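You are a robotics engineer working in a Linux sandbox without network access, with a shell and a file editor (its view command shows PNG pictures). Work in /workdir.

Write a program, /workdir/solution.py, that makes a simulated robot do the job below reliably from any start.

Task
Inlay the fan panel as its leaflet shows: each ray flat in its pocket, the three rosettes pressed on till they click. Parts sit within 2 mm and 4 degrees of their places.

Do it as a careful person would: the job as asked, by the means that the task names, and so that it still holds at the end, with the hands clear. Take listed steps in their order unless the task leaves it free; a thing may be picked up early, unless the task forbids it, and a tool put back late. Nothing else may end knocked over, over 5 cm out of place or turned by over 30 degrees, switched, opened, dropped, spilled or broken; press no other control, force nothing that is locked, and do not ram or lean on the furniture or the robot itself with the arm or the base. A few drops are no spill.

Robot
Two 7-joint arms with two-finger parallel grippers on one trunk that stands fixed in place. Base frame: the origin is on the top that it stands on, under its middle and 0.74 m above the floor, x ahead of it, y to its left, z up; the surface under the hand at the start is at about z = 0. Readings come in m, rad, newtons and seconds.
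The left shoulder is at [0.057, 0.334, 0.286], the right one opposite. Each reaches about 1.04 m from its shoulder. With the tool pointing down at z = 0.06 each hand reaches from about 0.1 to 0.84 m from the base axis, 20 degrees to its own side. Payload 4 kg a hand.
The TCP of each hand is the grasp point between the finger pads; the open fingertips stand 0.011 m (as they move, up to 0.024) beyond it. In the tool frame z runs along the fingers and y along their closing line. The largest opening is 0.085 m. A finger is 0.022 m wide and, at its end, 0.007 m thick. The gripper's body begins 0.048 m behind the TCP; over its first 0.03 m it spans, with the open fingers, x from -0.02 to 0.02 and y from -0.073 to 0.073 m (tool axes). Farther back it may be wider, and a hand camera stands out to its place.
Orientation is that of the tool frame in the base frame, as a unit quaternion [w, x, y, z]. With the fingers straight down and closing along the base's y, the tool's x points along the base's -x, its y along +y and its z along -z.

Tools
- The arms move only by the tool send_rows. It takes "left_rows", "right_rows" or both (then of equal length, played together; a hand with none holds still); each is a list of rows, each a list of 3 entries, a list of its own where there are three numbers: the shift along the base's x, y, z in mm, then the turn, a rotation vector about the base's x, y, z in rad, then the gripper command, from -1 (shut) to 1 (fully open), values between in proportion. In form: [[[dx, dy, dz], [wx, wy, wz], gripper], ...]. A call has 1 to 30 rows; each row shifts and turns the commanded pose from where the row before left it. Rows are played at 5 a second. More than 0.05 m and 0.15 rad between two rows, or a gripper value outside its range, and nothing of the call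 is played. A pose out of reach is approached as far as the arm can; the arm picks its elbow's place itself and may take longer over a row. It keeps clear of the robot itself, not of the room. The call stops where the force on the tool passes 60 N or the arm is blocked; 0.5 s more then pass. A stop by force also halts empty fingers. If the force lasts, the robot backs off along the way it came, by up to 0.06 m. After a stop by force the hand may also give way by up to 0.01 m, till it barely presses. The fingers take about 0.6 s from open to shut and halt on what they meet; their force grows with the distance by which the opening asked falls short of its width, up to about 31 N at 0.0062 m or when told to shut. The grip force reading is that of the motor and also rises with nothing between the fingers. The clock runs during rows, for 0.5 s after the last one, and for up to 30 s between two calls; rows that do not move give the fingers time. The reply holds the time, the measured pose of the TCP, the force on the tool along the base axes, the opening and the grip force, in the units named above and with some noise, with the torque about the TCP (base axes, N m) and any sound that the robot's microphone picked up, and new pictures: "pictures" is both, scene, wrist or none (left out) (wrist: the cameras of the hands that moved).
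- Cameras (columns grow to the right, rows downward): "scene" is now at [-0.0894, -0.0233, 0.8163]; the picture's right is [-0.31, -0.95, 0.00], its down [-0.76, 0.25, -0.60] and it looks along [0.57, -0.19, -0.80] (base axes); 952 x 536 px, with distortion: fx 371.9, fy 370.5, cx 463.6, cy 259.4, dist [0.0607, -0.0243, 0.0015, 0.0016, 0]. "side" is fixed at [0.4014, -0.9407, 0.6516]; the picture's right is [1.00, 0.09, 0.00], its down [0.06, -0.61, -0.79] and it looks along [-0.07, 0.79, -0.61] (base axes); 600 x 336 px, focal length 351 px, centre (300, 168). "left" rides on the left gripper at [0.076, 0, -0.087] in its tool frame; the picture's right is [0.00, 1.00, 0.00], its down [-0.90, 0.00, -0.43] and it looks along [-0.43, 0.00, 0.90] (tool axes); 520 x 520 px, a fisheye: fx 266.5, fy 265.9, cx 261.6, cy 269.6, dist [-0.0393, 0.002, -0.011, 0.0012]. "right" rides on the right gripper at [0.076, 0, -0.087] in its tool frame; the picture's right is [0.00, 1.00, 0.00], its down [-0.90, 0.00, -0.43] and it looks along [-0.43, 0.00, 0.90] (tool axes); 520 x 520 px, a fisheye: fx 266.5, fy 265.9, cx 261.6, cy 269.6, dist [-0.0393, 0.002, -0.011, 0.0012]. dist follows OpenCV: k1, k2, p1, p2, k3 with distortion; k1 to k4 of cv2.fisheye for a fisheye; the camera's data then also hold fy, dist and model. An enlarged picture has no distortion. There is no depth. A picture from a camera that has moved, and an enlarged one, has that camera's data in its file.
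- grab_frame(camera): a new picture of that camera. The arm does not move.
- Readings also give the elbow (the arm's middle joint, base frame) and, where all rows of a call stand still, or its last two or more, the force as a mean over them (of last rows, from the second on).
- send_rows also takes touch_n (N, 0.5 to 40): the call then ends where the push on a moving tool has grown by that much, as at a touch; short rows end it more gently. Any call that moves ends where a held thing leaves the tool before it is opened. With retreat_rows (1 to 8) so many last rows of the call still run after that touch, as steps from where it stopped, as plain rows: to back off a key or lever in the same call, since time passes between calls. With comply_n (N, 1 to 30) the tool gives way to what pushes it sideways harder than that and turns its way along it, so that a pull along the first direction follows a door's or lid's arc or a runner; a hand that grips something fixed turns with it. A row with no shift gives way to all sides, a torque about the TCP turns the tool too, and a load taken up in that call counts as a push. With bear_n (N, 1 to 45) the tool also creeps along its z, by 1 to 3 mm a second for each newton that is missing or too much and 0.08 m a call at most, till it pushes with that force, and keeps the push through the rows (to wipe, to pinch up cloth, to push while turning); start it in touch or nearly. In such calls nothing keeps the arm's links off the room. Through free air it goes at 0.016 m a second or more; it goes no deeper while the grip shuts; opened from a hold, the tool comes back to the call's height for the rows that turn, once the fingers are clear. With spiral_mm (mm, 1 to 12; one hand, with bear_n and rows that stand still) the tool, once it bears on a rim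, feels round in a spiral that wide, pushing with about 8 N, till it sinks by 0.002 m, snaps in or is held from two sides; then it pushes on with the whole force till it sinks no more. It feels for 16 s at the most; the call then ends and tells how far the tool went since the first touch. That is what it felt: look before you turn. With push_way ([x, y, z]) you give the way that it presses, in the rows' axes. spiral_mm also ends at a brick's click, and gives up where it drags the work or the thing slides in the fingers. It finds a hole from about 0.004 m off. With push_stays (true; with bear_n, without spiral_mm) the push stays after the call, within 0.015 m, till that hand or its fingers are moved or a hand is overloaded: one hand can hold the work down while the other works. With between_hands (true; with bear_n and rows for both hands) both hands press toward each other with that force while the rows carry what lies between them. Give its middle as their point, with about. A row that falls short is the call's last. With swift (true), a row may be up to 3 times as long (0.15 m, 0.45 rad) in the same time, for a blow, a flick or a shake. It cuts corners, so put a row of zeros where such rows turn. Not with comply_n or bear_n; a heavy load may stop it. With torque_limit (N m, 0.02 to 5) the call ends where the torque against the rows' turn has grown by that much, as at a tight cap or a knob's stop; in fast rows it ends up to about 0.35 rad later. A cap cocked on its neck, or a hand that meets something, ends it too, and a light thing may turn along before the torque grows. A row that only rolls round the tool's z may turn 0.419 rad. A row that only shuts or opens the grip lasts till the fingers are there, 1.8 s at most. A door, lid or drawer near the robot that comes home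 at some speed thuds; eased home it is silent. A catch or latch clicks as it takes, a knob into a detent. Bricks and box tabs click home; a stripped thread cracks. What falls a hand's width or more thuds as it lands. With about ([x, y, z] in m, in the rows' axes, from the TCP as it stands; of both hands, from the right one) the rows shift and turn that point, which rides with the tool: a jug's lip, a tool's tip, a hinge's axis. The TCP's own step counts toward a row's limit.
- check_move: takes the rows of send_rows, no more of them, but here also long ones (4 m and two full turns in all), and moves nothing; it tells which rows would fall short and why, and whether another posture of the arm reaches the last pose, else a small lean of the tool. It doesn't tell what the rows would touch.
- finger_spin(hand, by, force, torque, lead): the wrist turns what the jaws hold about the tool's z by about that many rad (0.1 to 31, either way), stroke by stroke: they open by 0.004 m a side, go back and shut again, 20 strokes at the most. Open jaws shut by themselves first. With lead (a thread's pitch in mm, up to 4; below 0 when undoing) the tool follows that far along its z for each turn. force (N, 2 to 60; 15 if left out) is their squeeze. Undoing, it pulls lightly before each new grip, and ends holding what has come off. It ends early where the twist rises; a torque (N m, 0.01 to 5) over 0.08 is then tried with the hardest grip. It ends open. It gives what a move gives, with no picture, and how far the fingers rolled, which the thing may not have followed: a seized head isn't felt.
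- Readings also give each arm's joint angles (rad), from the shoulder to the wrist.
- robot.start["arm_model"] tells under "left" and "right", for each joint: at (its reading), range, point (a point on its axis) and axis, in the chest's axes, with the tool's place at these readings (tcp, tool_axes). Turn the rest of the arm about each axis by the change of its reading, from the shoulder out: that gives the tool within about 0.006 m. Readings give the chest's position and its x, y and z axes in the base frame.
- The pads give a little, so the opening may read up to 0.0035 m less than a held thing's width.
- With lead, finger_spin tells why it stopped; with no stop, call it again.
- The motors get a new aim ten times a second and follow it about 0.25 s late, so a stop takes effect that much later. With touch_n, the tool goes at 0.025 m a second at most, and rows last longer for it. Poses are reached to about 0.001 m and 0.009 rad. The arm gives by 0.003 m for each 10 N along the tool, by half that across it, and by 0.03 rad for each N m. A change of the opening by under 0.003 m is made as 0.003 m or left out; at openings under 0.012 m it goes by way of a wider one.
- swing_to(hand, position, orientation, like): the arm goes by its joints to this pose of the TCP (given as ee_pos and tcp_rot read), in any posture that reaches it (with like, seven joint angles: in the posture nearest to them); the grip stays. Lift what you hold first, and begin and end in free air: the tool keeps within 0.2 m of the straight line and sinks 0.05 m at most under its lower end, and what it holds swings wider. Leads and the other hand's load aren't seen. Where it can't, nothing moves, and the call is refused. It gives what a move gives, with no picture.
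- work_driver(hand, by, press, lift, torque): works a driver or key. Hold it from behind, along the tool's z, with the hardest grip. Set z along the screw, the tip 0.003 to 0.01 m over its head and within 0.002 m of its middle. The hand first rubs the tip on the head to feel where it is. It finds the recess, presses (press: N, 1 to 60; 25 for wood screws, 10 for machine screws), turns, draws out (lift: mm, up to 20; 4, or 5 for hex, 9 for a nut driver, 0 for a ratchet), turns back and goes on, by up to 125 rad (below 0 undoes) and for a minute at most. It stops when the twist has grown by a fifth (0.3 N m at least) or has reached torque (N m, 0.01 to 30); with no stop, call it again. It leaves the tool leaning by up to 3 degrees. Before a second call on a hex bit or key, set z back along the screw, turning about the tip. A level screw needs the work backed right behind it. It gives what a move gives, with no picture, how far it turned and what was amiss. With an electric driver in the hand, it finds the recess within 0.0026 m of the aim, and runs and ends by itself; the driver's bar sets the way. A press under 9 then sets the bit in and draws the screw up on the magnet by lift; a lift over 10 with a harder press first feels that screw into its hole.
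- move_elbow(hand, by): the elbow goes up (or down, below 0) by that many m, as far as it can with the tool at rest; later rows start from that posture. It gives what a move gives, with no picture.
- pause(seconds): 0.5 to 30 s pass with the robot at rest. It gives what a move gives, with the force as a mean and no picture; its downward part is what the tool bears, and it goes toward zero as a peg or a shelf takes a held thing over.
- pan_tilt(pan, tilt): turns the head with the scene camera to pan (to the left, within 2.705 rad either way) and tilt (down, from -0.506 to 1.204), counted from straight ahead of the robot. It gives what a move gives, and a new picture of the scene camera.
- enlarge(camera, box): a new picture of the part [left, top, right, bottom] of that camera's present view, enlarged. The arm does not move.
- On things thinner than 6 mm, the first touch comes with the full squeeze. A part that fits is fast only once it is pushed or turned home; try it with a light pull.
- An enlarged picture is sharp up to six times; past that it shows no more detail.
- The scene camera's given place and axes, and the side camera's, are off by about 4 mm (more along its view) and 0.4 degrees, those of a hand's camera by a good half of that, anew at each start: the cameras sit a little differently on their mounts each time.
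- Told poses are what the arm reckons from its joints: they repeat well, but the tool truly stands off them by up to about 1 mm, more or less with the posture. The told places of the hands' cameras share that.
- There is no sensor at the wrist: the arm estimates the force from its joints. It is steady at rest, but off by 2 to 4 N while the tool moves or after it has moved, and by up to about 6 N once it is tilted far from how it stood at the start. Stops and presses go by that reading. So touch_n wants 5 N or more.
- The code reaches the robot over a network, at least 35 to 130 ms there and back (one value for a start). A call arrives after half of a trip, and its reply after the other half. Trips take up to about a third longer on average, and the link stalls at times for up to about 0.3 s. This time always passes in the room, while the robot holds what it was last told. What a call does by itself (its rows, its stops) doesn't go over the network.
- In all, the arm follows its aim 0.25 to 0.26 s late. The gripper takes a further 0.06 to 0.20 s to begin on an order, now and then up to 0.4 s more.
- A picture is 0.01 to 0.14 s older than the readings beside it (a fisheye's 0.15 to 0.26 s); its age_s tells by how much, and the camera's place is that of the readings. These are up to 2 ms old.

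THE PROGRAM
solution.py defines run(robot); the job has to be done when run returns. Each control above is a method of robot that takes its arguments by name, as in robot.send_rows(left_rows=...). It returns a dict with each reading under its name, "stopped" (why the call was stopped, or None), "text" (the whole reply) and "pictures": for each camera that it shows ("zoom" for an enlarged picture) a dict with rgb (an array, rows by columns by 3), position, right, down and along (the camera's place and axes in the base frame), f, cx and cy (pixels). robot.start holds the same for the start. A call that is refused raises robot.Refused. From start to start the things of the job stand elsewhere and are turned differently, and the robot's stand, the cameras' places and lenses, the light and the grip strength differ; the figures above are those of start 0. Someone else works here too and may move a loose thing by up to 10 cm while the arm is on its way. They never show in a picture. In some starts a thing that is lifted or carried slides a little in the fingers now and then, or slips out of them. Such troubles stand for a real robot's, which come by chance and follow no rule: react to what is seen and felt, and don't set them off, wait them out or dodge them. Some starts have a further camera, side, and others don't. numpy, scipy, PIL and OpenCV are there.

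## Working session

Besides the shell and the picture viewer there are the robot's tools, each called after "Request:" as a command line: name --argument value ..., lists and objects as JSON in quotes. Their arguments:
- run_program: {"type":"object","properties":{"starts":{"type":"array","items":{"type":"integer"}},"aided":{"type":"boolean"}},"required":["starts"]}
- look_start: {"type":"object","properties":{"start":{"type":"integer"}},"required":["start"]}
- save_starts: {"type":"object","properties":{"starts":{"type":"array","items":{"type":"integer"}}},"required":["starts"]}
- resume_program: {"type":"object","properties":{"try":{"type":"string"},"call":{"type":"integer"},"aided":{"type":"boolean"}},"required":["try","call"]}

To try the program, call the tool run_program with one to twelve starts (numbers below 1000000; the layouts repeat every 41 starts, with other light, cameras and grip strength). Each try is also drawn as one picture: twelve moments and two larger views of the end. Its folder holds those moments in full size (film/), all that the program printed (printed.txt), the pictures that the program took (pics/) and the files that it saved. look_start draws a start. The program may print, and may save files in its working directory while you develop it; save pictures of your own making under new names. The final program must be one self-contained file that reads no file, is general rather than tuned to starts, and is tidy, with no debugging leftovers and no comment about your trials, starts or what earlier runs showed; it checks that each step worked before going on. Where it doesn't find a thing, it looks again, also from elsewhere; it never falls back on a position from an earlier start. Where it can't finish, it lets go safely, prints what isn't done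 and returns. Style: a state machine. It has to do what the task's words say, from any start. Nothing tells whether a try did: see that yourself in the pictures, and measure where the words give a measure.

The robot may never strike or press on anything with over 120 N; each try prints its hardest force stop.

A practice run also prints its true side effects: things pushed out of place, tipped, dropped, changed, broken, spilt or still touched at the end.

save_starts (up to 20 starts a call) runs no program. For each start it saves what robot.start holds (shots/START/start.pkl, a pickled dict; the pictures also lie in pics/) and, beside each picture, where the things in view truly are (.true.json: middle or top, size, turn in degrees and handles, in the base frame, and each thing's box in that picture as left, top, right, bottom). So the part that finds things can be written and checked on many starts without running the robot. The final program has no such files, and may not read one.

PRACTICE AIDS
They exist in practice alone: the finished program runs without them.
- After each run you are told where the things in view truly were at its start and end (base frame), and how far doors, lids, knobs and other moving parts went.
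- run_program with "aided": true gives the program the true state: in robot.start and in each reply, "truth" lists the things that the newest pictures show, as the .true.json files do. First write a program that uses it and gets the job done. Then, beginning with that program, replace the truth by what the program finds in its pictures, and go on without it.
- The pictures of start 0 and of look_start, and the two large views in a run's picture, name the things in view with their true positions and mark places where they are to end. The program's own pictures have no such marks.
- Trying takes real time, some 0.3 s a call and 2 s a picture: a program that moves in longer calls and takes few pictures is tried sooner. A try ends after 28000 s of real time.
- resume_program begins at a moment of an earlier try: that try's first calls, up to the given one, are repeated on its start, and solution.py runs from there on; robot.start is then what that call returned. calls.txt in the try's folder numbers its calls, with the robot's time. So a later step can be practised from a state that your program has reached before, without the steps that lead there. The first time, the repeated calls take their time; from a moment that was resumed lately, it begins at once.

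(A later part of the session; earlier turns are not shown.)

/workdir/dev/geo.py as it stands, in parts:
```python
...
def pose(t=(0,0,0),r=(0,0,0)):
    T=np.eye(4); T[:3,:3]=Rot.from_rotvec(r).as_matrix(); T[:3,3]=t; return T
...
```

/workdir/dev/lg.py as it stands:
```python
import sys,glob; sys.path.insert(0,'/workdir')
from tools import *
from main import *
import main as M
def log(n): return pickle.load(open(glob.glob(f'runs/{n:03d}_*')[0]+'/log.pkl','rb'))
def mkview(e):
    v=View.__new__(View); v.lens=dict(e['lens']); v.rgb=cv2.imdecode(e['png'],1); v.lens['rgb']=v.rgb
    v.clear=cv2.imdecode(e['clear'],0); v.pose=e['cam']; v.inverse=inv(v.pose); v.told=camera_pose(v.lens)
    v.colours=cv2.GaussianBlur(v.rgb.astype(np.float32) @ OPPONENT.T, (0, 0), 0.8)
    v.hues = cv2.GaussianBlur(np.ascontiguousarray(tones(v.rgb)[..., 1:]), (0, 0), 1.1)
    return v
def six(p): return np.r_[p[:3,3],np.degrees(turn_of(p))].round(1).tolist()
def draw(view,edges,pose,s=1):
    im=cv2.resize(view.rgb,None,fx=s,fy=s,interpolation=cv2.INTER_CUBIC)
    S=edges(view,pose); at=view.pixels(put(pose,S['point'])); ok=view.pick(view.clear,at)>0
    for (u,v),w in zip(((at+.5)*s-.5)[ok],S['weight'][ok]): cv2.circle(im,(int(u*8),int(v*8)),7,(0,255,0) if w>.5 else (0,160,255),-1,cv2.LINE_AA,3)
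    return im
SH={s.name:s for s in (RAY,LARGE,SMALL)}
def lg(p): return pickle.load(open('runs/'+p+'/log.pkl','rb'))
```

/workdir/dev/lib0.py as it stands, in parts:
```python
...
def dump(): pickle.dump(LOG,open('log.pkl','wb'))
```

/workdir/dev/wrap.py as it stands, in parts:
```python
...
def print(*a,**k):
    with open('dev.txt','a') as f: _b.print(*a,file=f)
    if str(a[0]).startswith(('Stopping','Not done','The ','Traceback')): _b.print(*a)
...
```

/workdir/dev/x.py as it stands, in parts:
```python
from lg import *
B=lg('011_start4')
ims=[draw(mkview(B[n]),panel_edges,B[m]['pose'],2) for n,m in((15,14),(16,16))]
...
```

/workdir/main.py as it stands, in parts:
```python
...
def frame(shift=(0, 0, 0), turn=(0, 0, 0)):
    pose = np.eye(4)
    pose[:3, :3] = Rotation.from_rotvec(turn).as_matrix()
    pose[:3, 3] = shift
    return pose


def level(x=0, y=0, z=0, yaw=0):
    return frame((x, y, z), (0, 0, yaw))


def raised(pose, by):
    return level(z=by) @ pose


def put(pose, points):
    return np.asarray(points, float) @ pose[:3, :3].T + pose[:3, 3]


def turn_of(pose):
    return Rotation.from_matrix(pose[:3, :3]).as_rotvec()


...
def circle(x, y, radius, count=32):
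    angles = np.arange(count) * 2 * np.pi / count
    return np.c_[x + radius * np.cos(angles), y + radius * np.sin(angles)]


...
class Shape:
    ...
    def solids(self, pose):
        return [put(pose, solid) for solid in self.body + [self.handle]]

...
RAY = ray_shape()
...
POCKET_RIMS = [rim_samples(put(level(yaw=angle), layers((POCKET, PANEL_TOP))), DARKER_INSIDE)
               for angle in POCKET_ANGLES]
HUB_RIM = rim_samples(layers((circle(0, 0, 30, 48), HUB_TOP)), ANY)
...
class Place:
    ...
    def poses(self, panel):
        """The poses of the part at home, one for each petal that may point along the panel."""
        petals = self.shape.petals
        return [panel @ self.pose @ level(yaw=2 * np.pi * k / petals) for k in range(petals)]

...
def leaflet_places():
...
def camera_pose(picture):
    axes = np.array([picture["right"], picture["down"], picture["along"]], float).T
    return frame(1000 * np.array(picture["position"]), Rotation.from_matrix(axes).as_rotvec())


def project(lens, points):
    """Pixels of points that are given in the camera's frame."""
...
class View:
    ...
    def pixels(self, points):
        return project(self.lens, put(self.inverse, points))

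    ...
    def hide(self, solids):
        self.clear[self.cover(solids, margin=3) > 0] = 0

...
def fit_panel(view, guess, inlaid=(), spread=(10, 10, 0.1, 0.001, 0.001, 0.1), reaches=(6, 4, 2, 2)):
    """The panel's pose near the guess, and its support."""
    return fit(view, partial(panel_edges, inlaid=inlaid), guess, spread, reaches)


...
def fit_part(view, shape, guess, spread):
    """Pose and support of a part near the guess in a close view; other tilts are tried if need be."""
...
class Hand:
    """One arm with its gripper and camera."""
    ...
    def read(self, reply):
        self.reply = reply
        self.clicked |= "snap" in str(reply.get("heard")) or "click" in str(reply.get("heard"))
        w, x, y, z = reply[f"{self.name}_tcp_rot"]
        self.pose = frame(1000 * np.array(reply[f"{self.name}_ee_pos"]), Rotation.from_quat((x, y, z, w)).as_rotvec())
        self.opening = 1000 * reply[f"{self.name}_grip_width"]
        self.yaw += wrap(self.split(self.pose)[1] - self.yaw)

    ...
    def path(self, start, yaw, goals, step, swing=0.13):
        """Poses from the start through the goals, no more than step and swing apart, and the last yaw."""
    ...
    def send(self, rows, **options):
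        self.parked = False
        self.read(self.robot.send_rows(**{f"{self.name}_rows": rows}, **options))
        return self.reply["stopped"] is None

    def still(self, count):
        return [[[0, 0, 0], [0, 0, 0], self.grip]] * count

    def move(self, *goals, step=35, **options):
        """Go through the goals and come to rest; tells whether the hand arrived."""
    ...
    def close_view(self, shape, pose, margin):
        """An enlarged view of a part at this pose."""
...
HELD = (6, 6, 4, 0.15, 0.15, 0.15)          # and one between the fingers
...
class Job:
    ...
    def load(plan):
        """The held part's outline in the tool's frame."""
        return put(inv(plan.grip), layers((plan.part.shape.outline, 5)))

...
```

```bash
cd /workdir && python3 - <<'E'
import sys; sys.path.insert(0,'dev')
from lg import *
L=lg('011_start4')
e=L[14]; v=mkview(e); a=draw(v,panel_edges,e['pose'],2)
cv2.imwrite('v.png',a[...,::-1])
e=L[15]; v=mkview(e); print(v.rgb.shape); a=draw(v,RAY.edges,e['pose'],1.5)
s=1.5
at=v.pixels(put(L[16]['pose'],POCKET_RIMS[8]['point']))
for u,w in (at+.5)*s-.5: cv2.circle(a,(int(u),int(w)),1,(255,0,0),-1)
at=v.pixels(put(L[16]['pose'],POCKET_RIMS[7]['point']))
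for u,w in (at+.5)*s-.5: cv2.circle(a,(int(u),int(w)),1,(255,0,0),-1)
cv2.imwrite('v2.png',a[...,::-1])
E
```

```text
(520, 520, 3)
```

View /workdir/v.png

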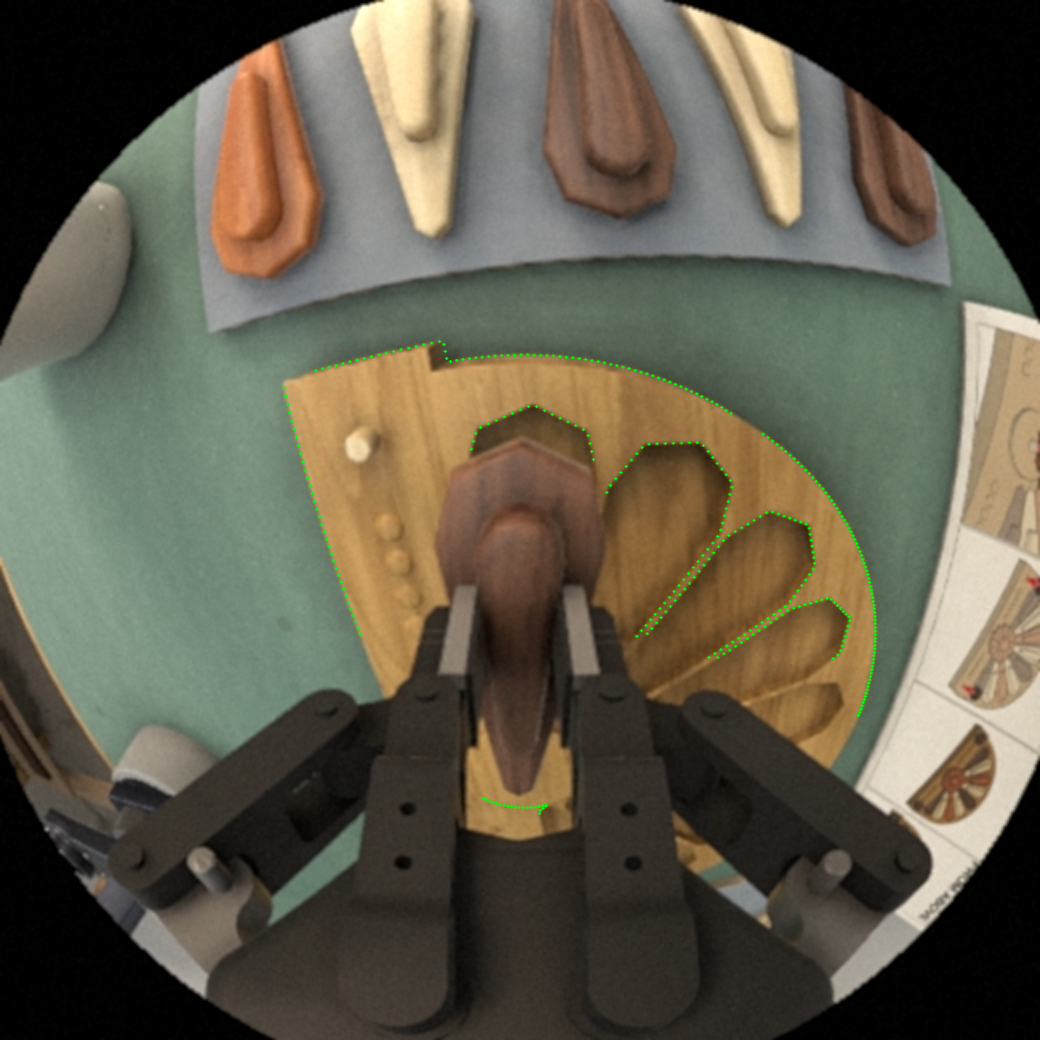

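View /workdir/v2.png

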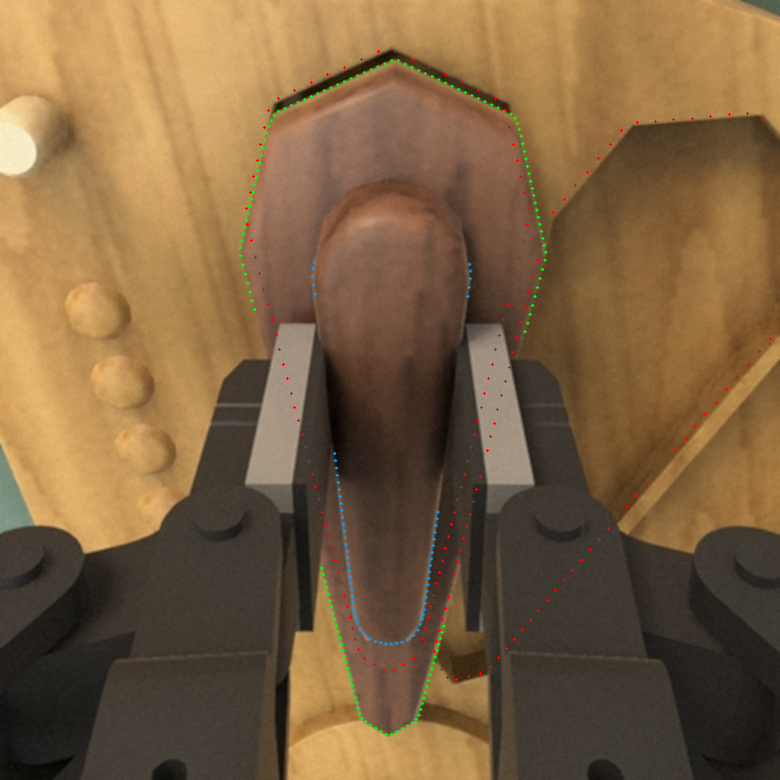

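```bash
cd /workdir && python3 - <<'E'
import sys; sys.path.insert(0,'dev')
from lg import *
L=lg('011_start4')
pl=leaflet_places()[8]
for n in (15,19,23,27):
    e=L[n]; v=mkview(e); v.hide(RAY.solids(e['pose']))
    P=L[n+1]['pose']
    p,s=fit_panel(v,P,(),reaches=(8,6,3,2))
    print(n,six(P),six(p),s,'home shift',six(inv(P@pl.pose)@p@pl.pose))
print({k:v for k,v in L[15]['lens'].items() if k!='rgb'})
print({k:v for k,v in L[16]['lens'].items() if k!='rgb'})
e=L[15]; v=mkview(e); s=3
a=draw(v,RAY.edges,e['pose'],s)
for k in (7,8):
  at=v.pixels(put(L[16]['pose'],POCKET_RIMS[k]['point']))
  for u,w in (at+.5)*s-.5: cv2.circle(a,(int(u),int(w)),1,(255,0,0),-1)
at=v.pixels(put(L[16]['pose'],HUB_RIM['point']))
for u,w in (at+.5)*s-.5: cv2.circle(a,(int(u),int(w)),1,(255,0,0),-1)
cv2.imwrite('v2.png',np.vstack([a[60:560,400:1400],a[1100:1560,400:1400]])[...,::-1])
E
```

```text
15 [247.6, 57.5, -0.0, -0.0, 0.0, -87.4] [247.9, 57.4, 0.0, -0.0, 0.0, -87.6] 1.0 home shift [-0.1, -0.6, 0.0, -0.0, -0.0, -0.2]
19 [247.8, 57.4, 0.0, 0.0, 0.0, -87.4] [247.9, 57.2, 0.1, 0.0, 0.0, -87.5] 1.0 home shift [-0.2, -0.4, 0.1, -0.0, -0.0, -0.1]
23 [248.1, 57.4, 0.0, 0.0, 0.0, -87.4] [248.2, 57.3, 0.1, 0.0, 0.0, -87.5] 0.9482758620689655 home shift [-0.2, -0.3, 0.1, -0.0, -0.0, -0.1]
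27 [247.9, 57.2, 0.0, 0.0, 0.0, -87.4] [248.1, 57.1, 0.1, 0.0, 0.0, -87.5] 0.9333333333333333 home shift [-0.1, -0.4, 0.1, -0.0, -0.0, -0.1]
{'position': array([0.273 , 0.2468, 0.1568]), 'right': array([ 0.9907, -0.136 , -0.0036]), 'down': array([-0.1226, -0.9042,  0.409 ]), 'along': array([-0.0588, -0.4047, -0.9126]), 'f': 619.6, 'cx': 264.1, 'cy': 160.8, 'age_s': 0.173}
{'position': array([0.273 , 0.2468, 0.1568]), 'right': array([ 0.9907, -0.136 , -0.0036]), 'down': array([-0.1226, -0.9042,  0.409 ]), 'along': array([-0.0589, -0.4048, -0.9125]), 'f': 266.5, 'cx': 261.6, 'cy': 269.6, 'fy': 265.9, 'dist': array([-0.0393,  0.002 , -0.011 ,  0.0012]), 'model': 'fisheye', 'age_s': 0.169}
```

View /workdir/v2.png

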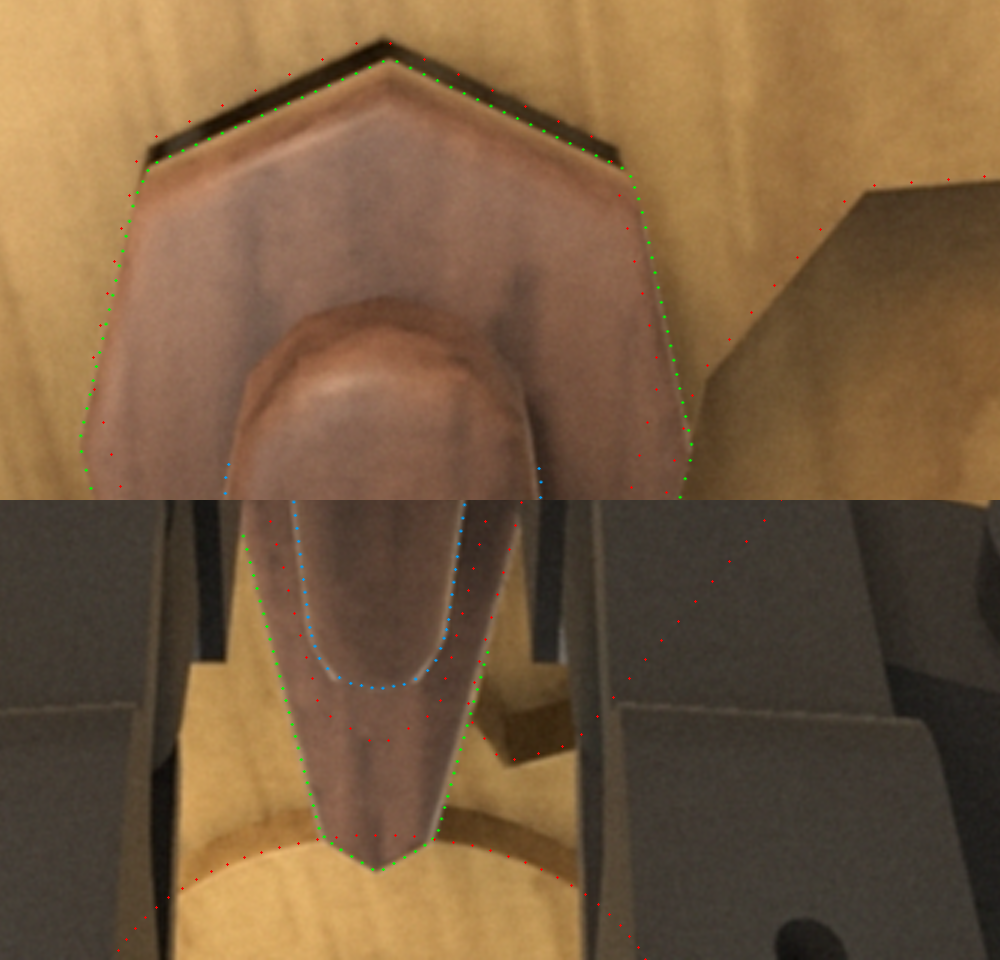

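```bash
cd /workdir && python3 - <<'E'
import sys; sys.path.insert(0,'dev')
from lg import *
L=lg('011_start4')
grip=inv(L[15]['pose'])@L[15]['hand']['pose']; panel=L[14]['pose']; err=L[15]['hand']['error']
src=open('main.py').read()+f'''

def run(robot):
    import pickle
    grip=np.array({grip.tolist()}); panel=np.array({panel.tolist()})
    home=leaflet_places()[8].poses(panel)[0]
    h=Hand(robot,'right'); h.grip=-1.0; h.camera_error=np.array({err.tolist()})
    out=[]
    offs=[(0,y,0) for y in (-1,-1.3,-1.6,-2,-2.4,-2.8,-3.2)]+[(x,-1.7,0) for x in (0.7,1.4,2.1,2.8,-0.7,-1.4,-2.1)]+[(0.3,y,a) for a in (-1,1) for y in (-0.8,-1.7,-2.6)]
    for dx,dy,da in offs:
        g=home@level(dx,dy,0,np.radians(da))@grip
        h.move(raised(g,10),step=4); h.move(raised(g,10),step=4)
        a=inv(home)@h.pose@inv(grip)
        h.send([[[0,0,-2],[0,0,0],-1]]*4+h.still(1),touch_n=7)
        b=inv(home)@h.pose@inv(grip)
        print(dx,dy,da,'before',a[:3,3].round(1),np.degrees(turn_of(a)).round(1)[2],'after',b[:3,3].round(1),np.degrees(turn_of(b)).round(1),np.round(h.reply['right_wrist_force'],1),bool(h.reply['stopped']))
        if len(out)<5:
            v=h.close_view(RAY,h.pose@inv(grip),12); out.append((v.lens,v.pose,v.clear,h.pose.copy(),h.reply.get('truth')))
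        h.move(raised(h.pose,10-b[2,3]),step=4)
    pickle.dump(out,open('out.pkl','wb'))
'''
open('solution.py','w').write(src)
E
```

```text
(no output)
```

Request:
resume_program --try "011_start4" --call 44 --aided true

```text
start 4: the program ran to its end; ended at 156 s after 86 calls; force stops 0; side effects: sun ray4 is still touched; picture: runs/013_start4/film.png
truly, at the start (base frame, m): fan panel middle [0.309, 0.06, 0.021], turned -88.0 degrees; walnut ray middle [0.305, 0.34, 0.021], turned -90.0 degrees; lime ray middle [0.195, -0.233, 0.021], turned 90.0 degrees; cherry ray middle [0.185, 0.34, 0.021], turned -90.0 degrees; lime ray middle [0.365, 0.34, 0.021], turned 90.0 degrees; walnut ray middle [0.335, -0.233, 0.021], turned 90.0 degrees; lime ray middle [0.447, -0.28, 0.021], turned -118.0 degrees; cherry ray middle [0.265, -0.233, 0.021], turned -90.0 degrees; lime ray middle [0.245, 0.34, 0.021], turned 90.0 degrees; walnut ray middle [0.425, 0.34, 0.021], turned -90.0 degrees; large rosette middle [0.319, -0.402, 0.02], turned -93.0 degrees; small rosette middle [0.182, 0.447, 0.02], turned -162.0 degrees; small rosette middle [0.295, 0.46, 0.02], turned -90.0 degrees; fan panel leaflet middle [0.57, 0.05, 0.133], turned -90.0 degrees; duster middle [0.507, 0.592, 0.018], its own corners [[0.566, 0.649, 0.003], [0.609, 0.572, 0.007], [0.37, 0.54, 0.001], [0.538, 0.665, 0.009]], 31% lying open; orange t-shirt middle [0.241, 0.627, 0.043], its own corners (two of the hem, then the upper outer ends) [[0.25, 0.533, 0.004], [0.224, 0.637, 0.002], [0.369, 0.547, 0.011], [0.175, 0.562, 0.001]], the middle of its top edge [0.274, 0.737, 0.004], 12% lying open
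truly, at the end (base frame, m): fan panel middle [0.309, 0.059, 0.021], turned -87.0 degrees; walnut ray middle [0.305, 0.34, 0.021], turned -90.0 degrees; lime ray middle [0.195, -0.233, 0.021], turned 90.0 degrees; cherry ray middle [0.185, 0.34, 0.021], turned -90.0 degrees; lime ray middle [0.365, 0.34, 0.021], turned 90.0 degrees; walnut ray middle [0.263, 0.157, 0.042], turned 83.0 degrees; lime ray middle [0.447, -0.28, 0.021], turned -118.0 degrees; cherry ray middle [0.265, -0.233, 0.021], turned -90.0 degrees; lime ray middle [0.245, 0.34, 0.021], turned 90.0 degrees; walnut ray middle [0.425, 0.34, 0.021], turned -90.0 degrees; large rosette middle [0.319, -0.402, 0.02], turned -93.0 degrees; small rosette middle [0.182, 0.447, 0.02], turned -162.0 degrees; small rosette middle [0.295, 0.46, 0.02], turned -90.0 degrees; ray board middle [0.305, 0.385, 0.005], turned -90.0 degrees; orange t-shirt middle [0.241, 0.627, 0.043], its own corners (two of the hem, then the upper outer ends) [[0.25, 0.533, 0.004], [0.224, 0.637, 0.002], [0.369, 0.547, 0.011], [0.175, 0.562, 0.001]], the middle of its top edge [0.274, 0.737, 0.004], 12% lying open; duster middle [0.507, 0.592, 0.018], its own corners [[0.566, 0.649, 0.003], [0.609, 0.572, 0.007], [0.37, 0.54, 0.001], [0.538, 0.665, 0.009]], 31% lying open
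0 -1 0 before [ 0.4 -0.9 10. ] 0.0 after [ 0.4 -1.5  2.2] [-0.4 -0.1  0.1] [ 2.6  0.7 -0.8] False
0 -1.3 0 before [ 0.6 -1.6 10. ] 0.0 after [ 0.5 -1.7  2. ] [-0.2  0.1  0. ] [-0.1  1.4 -0.3] False
0 -1.6 0 before [-0.3 -1.2  9.9] 0.1 after [ 0.8 -1.5  2.5] [ 0.4 -0.3  0.1] [-0.7  3.1  0.4] False
0 -2 0 before [-0.1 -2.1 10.3] 0.0 after [ 0.1 -1.6  1.9] [-0.2  0.  -0.1] [ 0.1  1.1 -0.4] False
0 -2.4 0 before [-0.5 -2.3  9.7] 0.0 after [ 0.6 -1.7  2.6] [-0.1  0.1 -0.2] [-2.1  2.4  2.5] False
0 -2.8 0 before [-0.5 -2.7  9.5] 0.0 after [ 0.5 -2.   2.6] [ 0.4  0.3 -0.2] [-1.5  2.4  2. ] False
0 -3.2 0 before [ 0.3 -2.8  9.6] 0.0 after [ 0.8 -2.1  2.3] [ 0.1  0.1 -0.2] [-2.1  2.3  3.1] False
0.7 -1.7 0 before [-0.1 -1.  10. ] 0.4 after [ 0.8 -1.8  2.3] [-0.1  0.1  0.3] [0.3 1.2 0.7] False
1.4 -1.7 0 before [ 1.4 -1.7 10. ] -0.2 after [ 1.3 -1.4  1.7] [ 0.   0.  -0.2] [-0.9  0.4  0.1] False
2.1 -1.7 0 before [ 2.6 -2.3  8.9] -0.2 after [ 3.1 -2.3  6. ] [-0.1 -0.4 -0.1] [-0.2  0.   0.9] True
2.8 -1.7 0 before [ 3.  -2.2  9.8] 0.4 after [ 3.4 -1.6  5.2] [-0.1 -0.6  0.4] [1.5 0.1 2.2] True
-0.7 -1.7 0 before [-0.1 -2.1  9.7] 0.0 after [-0.  -2.2  2.1] [0. 0. 0.] [ 0.3 -0.3  0.8] False
-1.4 -1.7 0 before [-2.  -1.8 10. ] 0.0 after [-1.4 -1.8  3.5] [-0.1 -0.   0. ] [0.6 1.5 4.6] False
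-2.1 -1.7 0 before [-2.2 -1.2 10.2] 0.0 after [-1.9 -1.   3. ] [-0.   0.2  0.1] [0.2 0.9 2.9] False
0.3 -0.8 -1 before [ 0.2 -0.1 10.7] -0.9 after [-0.2 -0.3  5.9] [ 0.2  0.1 -0.9] [ 0.1 -0.2  0. ] True
0.3 -1.7 -1 before [ 0.4 -2.5 10.4] -0.9 after [ 0.5 -2.2  6.4] [-0.3 -0.3 -0.9] [0.1 0.2 0.9] True
0.3 -2.6 -1 before [ 0.2 -2.8 10.2] -1.4 after [ 1.3 -3.   6.5] [-0.2 -0.  -1.4] [-0.5  0.7 -0.1] True
0.3 -0.8 1 before [-0.3 -1.2  9.5] 1.3 after [-0.4 -1.2  5.7] [-0.  0.  1.] [-0.3 -0.8  0.5] True
0.3 -1.7 1 before [ 0.8 -1.7 10.1] 1.2 after [-0.2 -1.5  5.8] [-0.   0.   1.2] [ 0.1 -0.3  0.5] True
0.3 -2.6 1 before [ 0.7 -2.5  9.6] 0.7 after [ 1.1 -2.8  6.4] [-0.1 -0.   0.7] [ 1.2 -0.4  0.9] True
```

```bash
cd /workdir && python3 - <<'E'
import sys; sys.path.insert(0,'dev')
from lg import *
L=lg('011_start4')
grip=inv(L[15]['pose'])@L[15]['hand']['pose']; panel=L[14]['pose']
pl=leaflet_places()[8]; home=panel@pl.pose
out=pickle.load(open('runs/013_start4/out.pkl','rb'))
ims=[]
for lens,cam,clear,H,truth in out:
    e=dict(lens={k:v for k,v in lens.items() if k!='rgb'},png=cv2.imencode('.png',lens['rgb'])[1],clear=cv2.imencode('.png',clear)[1],cam=cam)
    v=mkview(e); g=H@inv(grip)
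    p,s=fit_part(v,RAY,g,HELD)
    print('ray vs grip',six(inv(g)@p),round(s,2),'ray vs home',six(inv(home)@p))
    a=draw(v,RAY.edges,p,2)
    v.hide(RAY.solids(p)); q,s=fit_panel(v,panel,(),reaches=(10,8,6,3,2))
    print('   panel',six(q),round(s,2),'home shift',six(inv(home)@q@pl.pose),'ray vs new home',six(inv(q@pl.pose)@p))
    for k in (7,8):
      for u,w in (v.pixels(put(panel,POCKET_RIMS[k]['point']))+.5)*2-.5: cv2.circle(a,(int(u),int(w)),1,(255,0,0),-1)
    ims.append(a)
    print([ (t['centre'],t['yaw']) for t in truth if t['name']=='fan panel' or abs(t['centre'][1]-.157)<.01])
cv2.imwrite('v2.png',ims[0][...,::-1])
E
```

```text
ray vs grip [-0.2, 0.9, 0.9, -2.5, 0.1, -0.2] 0.73 ray vs home [0.2, -0.5, 3.3, -2.7, 0.0, 0.1]
   panel [247.9, 57.0, 0.0, 0.0, -0.0, -87.5] 0.91 home shift [-0.2, -0.4, -0.0, -0.0, 0.0, -0.1] ray vs new home [0.4, -0.1, 3.4, -2.7, 0.0, 0.2]
[([0.309, 0.06, 0.021], -88.0), ([0.261, 0.156, 0.034], 82.0)]
ray vs grip [-0.7, 1.3, -0.2, 1.2, 0.6, -0.1] 0.77 ray vs home [-0.4, -0.4, 1.7, 1.1, 0.7, 0.0]
   panel [248.0, 57.1, -0.0, -0.0, -0.0, -87.6] 0.93 home shift [-0.1, -0.5, -0.1, -0.0, 0.0, -0.2] ray vs new home [-0.3, 0.1, 1.8, 1.1, 0.7, 0.2]
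[([0.309, 0.06, 0.021], -88.0), ([0.261, 0.156, 0.034], 82.0)]
ray vs grip [-1.0, 1.5, 0.5, 2.0, 1.5, -0.2] 0.77 ray vs home [-0.2, 0.2, 3.0, 2.4, 1.2, -0.0]
   panel [247.8, 57.2, 0.0, -0.0, -0.0, -87.6] 0.95 home shift [-0.1, -0.4, -0.1, -0.0, 0.0, -0.2] ray vs new home [-0.1, 0.5, 3.1, 2.4, 1.1, 0.1]
[([0.309, 0.06, 0.021], -88.0), ([0.261, 0.156, 0.035], 82.0)]
ray vs grip [-0.2, 1.2, -0.6, 1.1, -0.9, 0.2] 0.76 ray vs home [-0.1, -0.2, 1.2, 1.0, -0.8, 0.3]
   panel [247.9, 57.2, -0.0, -0.0, -0.0, -87.6] 0.96 home shift [-0.0, -0.4, -0.1, -0.0, 0.0, -0.2] ray vs new home [-0.0, 0.2, 1.2, 1.1, -0.8, 0.5]
[([0.309, 0.06, 0.021], -88.0), ([0.261, 0.156, 0.033], 83.0)]
ray vs grip [-0.9, 1.6, 0.4, 2.4, 2.0, -0.0] 0.8 ray vs home [-0.5, 0.0, 2.8, 2.4, 2.2, -0.0]
   panel [247.4, 57.4, -0.0, -0.0, 0.0, -87.7] 0.83 home shift [0.1, -0.1, -0.1, -0.0, 0.0, -0.3] ray vs new home [-0.6, 0.1, 2.9, 2.4, 2.1, 0.3]
[([0.309, 0.06, 0.021], -88.0), ([0.262, 0.156, 0.036], 82.0)]
```

View /workdir/v2.png

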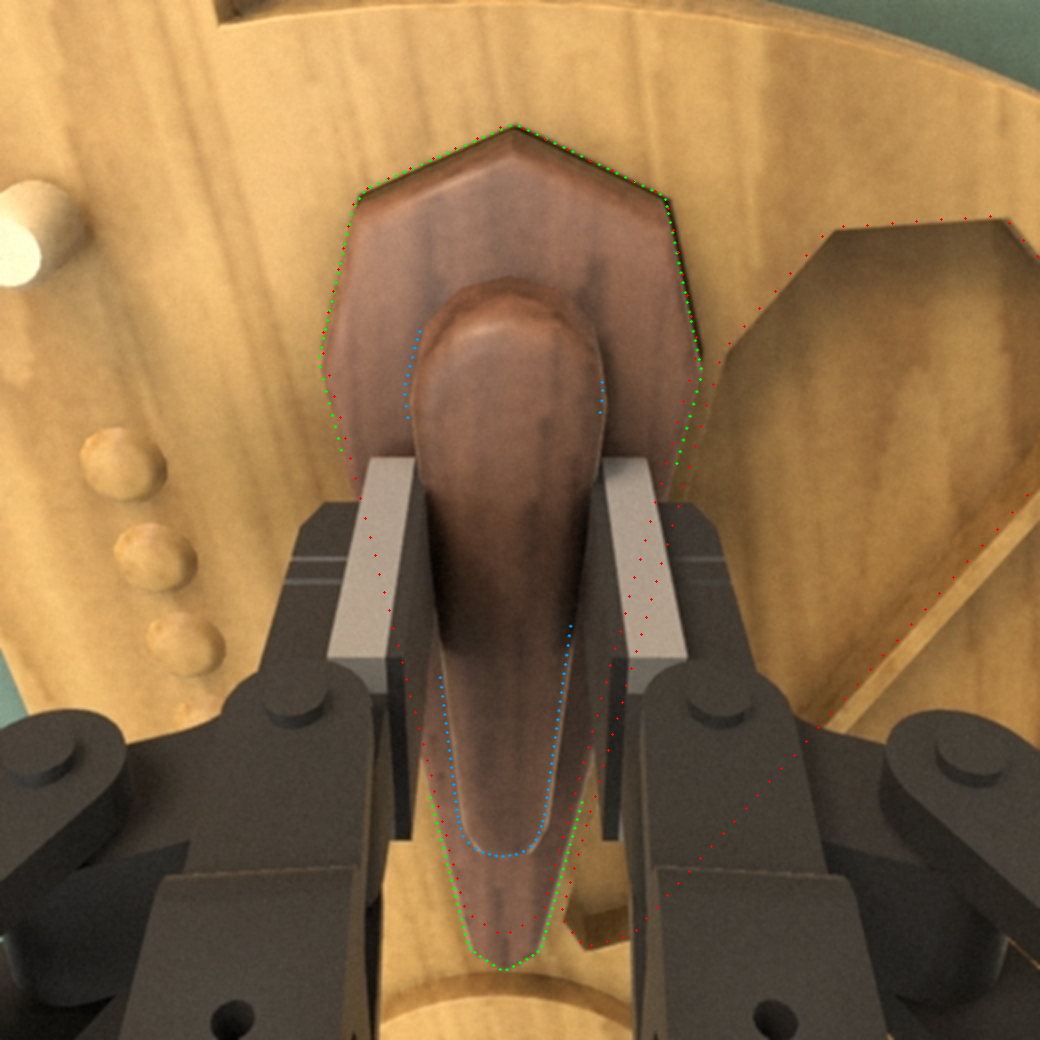

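```bash
cd /workdir && python3 - <<'E'
import sys; sys.path.insert(0,'dev')
from lg import *
L=lg('011_start4')
def rect(v,told):
    # common virtual pinhole, in the camera's own frame
    ys,xs=np.mgrid[:700,:400]; P=np.stack([(xs-200)/900,(ys-250)/900,np.ones_like(xs)],-1)*100
    return cv2.remap(v.rgb,project(v.lens,P).astype(np.float32),None,cv2.INTER_CUBIC)
ims=[]
for n in (12,13,15,17,19,39):
    e=L[n]; v=mkview(e); print(n,six(v.inverse@e['pose']),'H->cam',six(inv(e['hand']['pose'])@v.told))
    if n in(15,39): ims.append(rect(v,0))
grip=inv(L[15]['pose'])@L[15]['hand']['pose']
out=pickle.load(open('runs/013_start4/out.pkl','rb'))
for lens,cam,clear,H,truth in out:
    e=dict(lens={k:v for k,v in lens.items() if k!='rgb'},png=cv2.imencode('.png',lens['rgb'])[1],clear=cv2.imencode('.png',clear)[1],cam=cam)
    v=mkview(e); g=H@inv(grip); p,s=fit_part(v,RAY,g,HELD); print(six(v.inverse@p),'H->cam',six(inv(H)@v.told))
    if len(ims)<4: ims.append(rect(v,0))
a=np.hstack(ims)
for k in range(4): a[::6,200+400*k]=(0,255,0)
cv2.imwrite('v2.png',a[...,::-1])
E
```

```text
12 [-1.0, 30.9, 157.7, -113.8, 112.4, 26.3] H->cam [76.5, 0.4, -86.6, -19.9, -20.0, 88.4]
13 [-0.9, 30.7, 157.4, -114.6, 113.5, 24.2] H->cam [76.5, 0.4, -86.6, -19.9, -20.0, 88.4]
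15 [-0.8, 30.8, 157.0, -114.9, 113.6, 25.1] H->cam [76.5, 0.4, -86.6, -19.9, -20.0, 88.4]
17 [-1.4, 31.1, 156.7, -114.2, 113.6, 22.3] H->cam [76.5, 0.4, -86.6, -19.9, -20.0, 88.4]
19 [-1.2, 31.1, 156.4, -114.4, 113.7, 23.1] H->cam [76.5, 0.4, -86.6, -19.9, -20.0, 88.4]
39 [-1.3, 31.1, 156.4, -114.1, 113.8, 22.6] H->cam [76.5, 0.4, -86.6, -19.9, -20.0, 88.4]
[-0.6, 30.4, 156.3, -116.4, 113.9, 27.6] H->cam [75.8, -0.6, -86.9, -20.0, -20.0, 88.5]
[-1.0, 30.5, 157.5, -114.5, 113.7, 23.2] H->cam [75.8, -0.6, -86.9, -20.0, -20.0, 88.5]
[-1.2, 31.0, 156.9, -114.6, 114.0, 21.6] H->cam [75.8, -0.6, -86.9, -20.0, -20.0, 88.5]
[-0.9, 29.8, 157.7, -113.3, 113.2, 24.7] H->cam [75.8, -0.6, -86.9, -20.0, -20.0, 88.5]
[-1.3, 30.8, 157.1, -114.5, 114.4, 20.6] H->cam [75.8, -0.6, -86.9, -20.0, -20.0, 88.5]
```

View /workdir/v2.png

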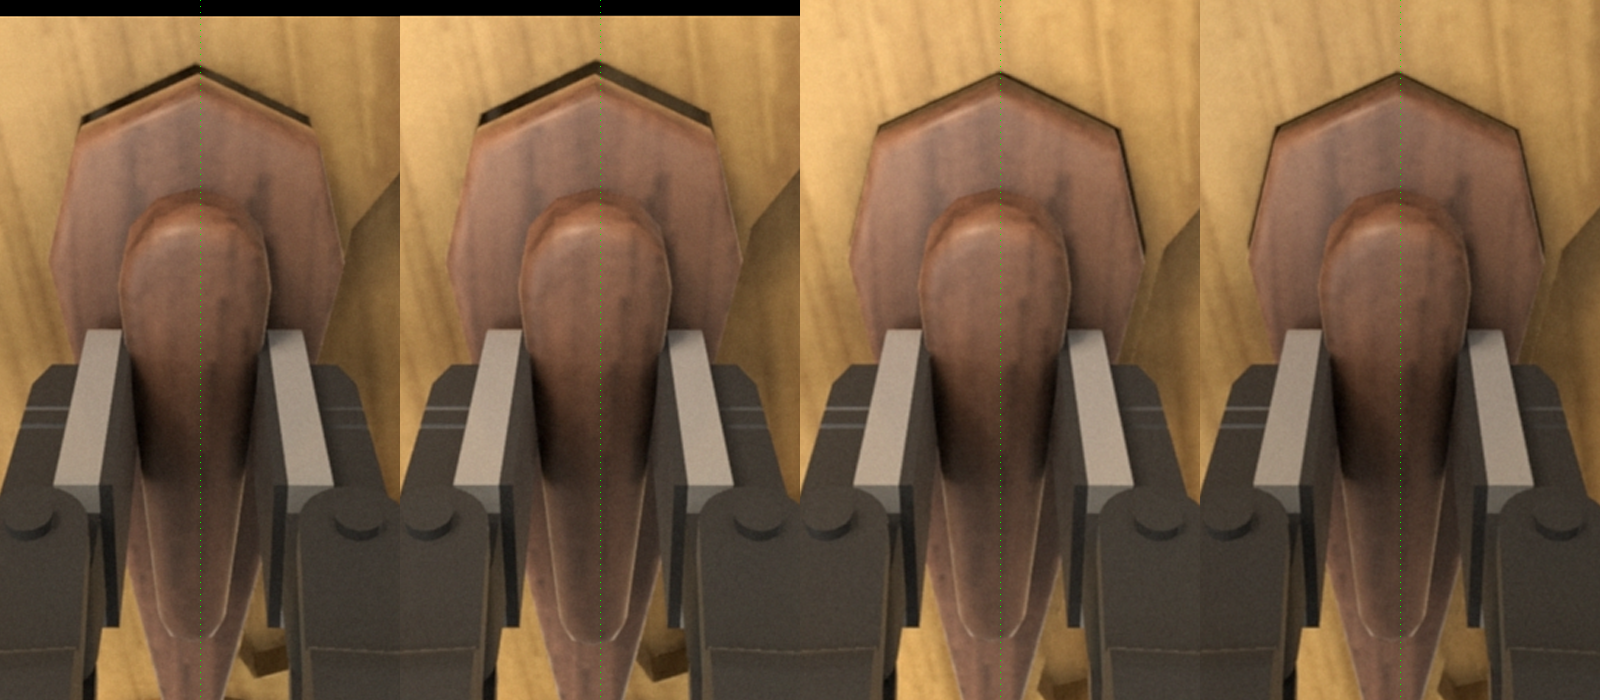

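```bash
cd /workdir && python3 - <<'E'
import sys; sys.path.insert(0,'dev')
from lg import *
import os
for s in sorted(os.listdir('shots'),key=int)[:14]:
    st=pickle.load(open(f'shots/{s}/start.pkl','rb'))
    row=[]
    for h in ('left','right'):
        w,x,y,z=st[h+'_tcp_rot']; P=frame(1000*np.array(st[h+'_ee_pos']),Rotation.from_quat((x,y,z,w)).as_rotvec())
        if h in st['pictures']: m=inv(P)@camera_pose(st['pictures'][h]); row+= [np.r_[m[:3,3],np.degrees(turn_of(m))].round(2)]
    print(s,*row,st['right_tcp_rot'],st['right_ee_pos'])
E
ls runs/011_start4/pics | head; cat runs/011_start4/pics/$(ls runs/011_start4/pics | grep json | grep -v true| head -3 | tail -1)
```

```text
0 [ 76.2   -0.7  -87.   -19.98 -20.1   88.4 ] [ 75.8    0.8  -86.8  -19.98 -20.08  88.42] [0.0, 0.0, 1.0, 0.0] [0.4424, -0.1253, 0.3339]
1 [ 7.510e+01  5.000e-02 -8.690e+01 -1.991e+01 -2.003e+01  8.833e+01] [ 75.9   -0.8  -86.7  -20.02 -20.01  88.4 ] [0.0, 0.0, 1.0, 0.0] [0.3698, -0.2732, 0.328]
2 [ 75.28  -0.5  -87.15 -20.05 -19.96  88.34] [ 7.633e+01  7.000e-02 -8.685e+01 -1.998e+01 -1.999e+01  8.827e+01] [0.001, 0.0, 1.0, 0.001] [0.422, -0.1824, 0.3397]
3 [ 75.53  -0.18 -87.35 -19.94 -20.06  88.28] [ 76.3    0.6  -86.9  -19.99 -20.    88.3 ] [0.0, 0.0, 1.0, 0.0] [0.375, 0.0255, 0.2857]
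4 [ 75.3   -0.4  -86.9  -19.92 -19.98  88.4 ] [ 76.5    0.4  -86.6  -19.91 -19.99  88.38] [0.0, 0.0, 1.0, 0.0] [0.3724, 0.0515, 0.2655]
5 [ 76.1    0.4  -87.1  -20.   -19.99  88.39] [ 75.4   -0.1  -86.6  -19.94 -20.03  88.39] [0.0, 0.0, 1.0, 0.0] [0.376, -0.0122, 0.3311]
6 [ 75.7   -0.63 -87.1  -20.04 -20.11  88.41] [ 76.     0.65 -86.7  -20.06 -20.05  88.52] [0.0, -0.001, 1.0, 0.0] [0.4453, -0.1146, 0.333]
7 [ 75.7   -0.58 -87.4  -19.95 -19.92  88.28] [ 76.13   0.3  -86.95 -19.93 -19.9   88.33] [0.001, 0.0, 1.0, 0.0] [0.3819, -0.2569, 0.3499]
8 [ 76.33  -0.45 -87.05 -20.04 -19.98  88.29] [ 75.3    0.6  -86.9  -19.96 -19.96  88.28] [0.0, 0.0, 1.0, 0.0] [0.3758, 0.0115, 0.285]
9 [ 75.23  -0.25 -87.05 -20.01 -19.85  88.36] [ 76.3   -0.27 -86.9  -20.01 -19.89  88.36] [0.0, 0.0, 1.0, -0.001] [0.4382, -0.1394, 0.3102]
10 [ 76.1   -0.3  -87.1  -19.97 -19.98  88.34] [ 75.3    0.5  -86.8  -19.96 -19.97  88.36] [0.0, 0.0, 1.0, 0.0] [0.4528, -0.079, 0.3189]
11 [ 75.7   -0.7  -87.   -19.93 -20.01  88.41] [ 76.12   0.63 -86.95 -19.85 -20.02  88.41] [0.001, -0.002, 1.0, -0.001] [0.3717, -0.0544, 0.2985]
12 [ 76.33   0.11 -87.25 -19.96 -20.03  88.37] [ 75.     0.1  -86.8  -19.88 -19.98  88.27] [0.0, 0.0, 1.0, 0.0] [0.3731, -0.0508, 0.3067]
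13 [ 75.33   0.63 -86.95 -20.02 -19.9   88.43] [ 75.9   -0.62 -86.6  -20.07 -19.98  88.33] [0.0, 0.001, 1.0, -0.001] [0.4305, -0.162, 0.3463]
000_left.json
000_left.png
000_right.json
000_right.png
000_scene.json
000_scene.png
000_side.json
000_side.png
001_right.json
001_right.png
{"position": [-0.096, 0.0072, 0.8054], "right": [0.1119, -0.9937, 0.0], "down": [-0.881, -0.0992, -0.4627], "along": [0.4598, 0.0518, -0.8865], "f": 361.7, "cx": 463.6, "cy": 259.4, "fy": 360.4, "dist": [0.0607, -0.0243, 0.0015, 0.0016, 0], "model": "radial", "age_s": 0.08}
```

```bash
cd /workdir && python3 - <<'E'
src=open('main.py').read()+f'''

def run(robot):
    h=Hand(robot,'right'); h.grip=-1.0
    h.send([[[0,0,5],[0,0,0],-1]]*3+h.still(1)); P=h.pose.copy()
    print(h.reply['text'][-900:])
    def show(tag,off=(0,0,0)):
        c=camera_pose(robot.grab_frame(camera='right')['pictures']['right']) if tag=='c' else None
        print(tag,((h.pose-P)[:3,3]-off).round(1),np.degrees(turn_of(h.pose@inv(P))).round(2),'' if c is None else (c[:3,3]-put(h.pose,(76,0,-87))).round(1))
    for k in range(3): h.send(h.still(2)); show('still')
    for k in range(5):
        h.send([[[0,0,-3],[0,0,0],-1]]*4+h.still(1)); show('down',(0,0,-12))
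        h.send([[[0,0,3],[0,0,0],-1]]*4+h.still(1)); show('up')
    for k in range(4):
        h.send([[[0,0,-3],[0,0,0],-1]]*4+h.still(1),touch_n=10); show('tdown',(0,0,-12))
        h.send([[[0,0,12],[0,0,0],-1]]+h.still(1)); show('c')
    for d in ((20,0,20),(0,-30,0),(30,0,0),(0,-30,0),(0,0,40)):
        d=np.array(d,float)
        h.send([[d.tolist(),[0,0,0],-1]]+h.still(1)); P[:3,3]+=d; show('c')
    h.send([[[0,0,0],[0,0,0.14],-1]]*10+h.still(1)); P[:3,:3]=level(yaw=1.4)[:3,:3]@P[:3,:3]; show('c')
    h.send([[[0,0,0],[0,0,0.14],-1]]*10+h.still(1)); P[:3,:3]=level(yaw=1.4)[:3,:3]@P[:3,:3]; show('c')
    print(h.reply['text'][-900:])
'''
open('solution.py','w').write(src)
E
```

```text
(no output)
```

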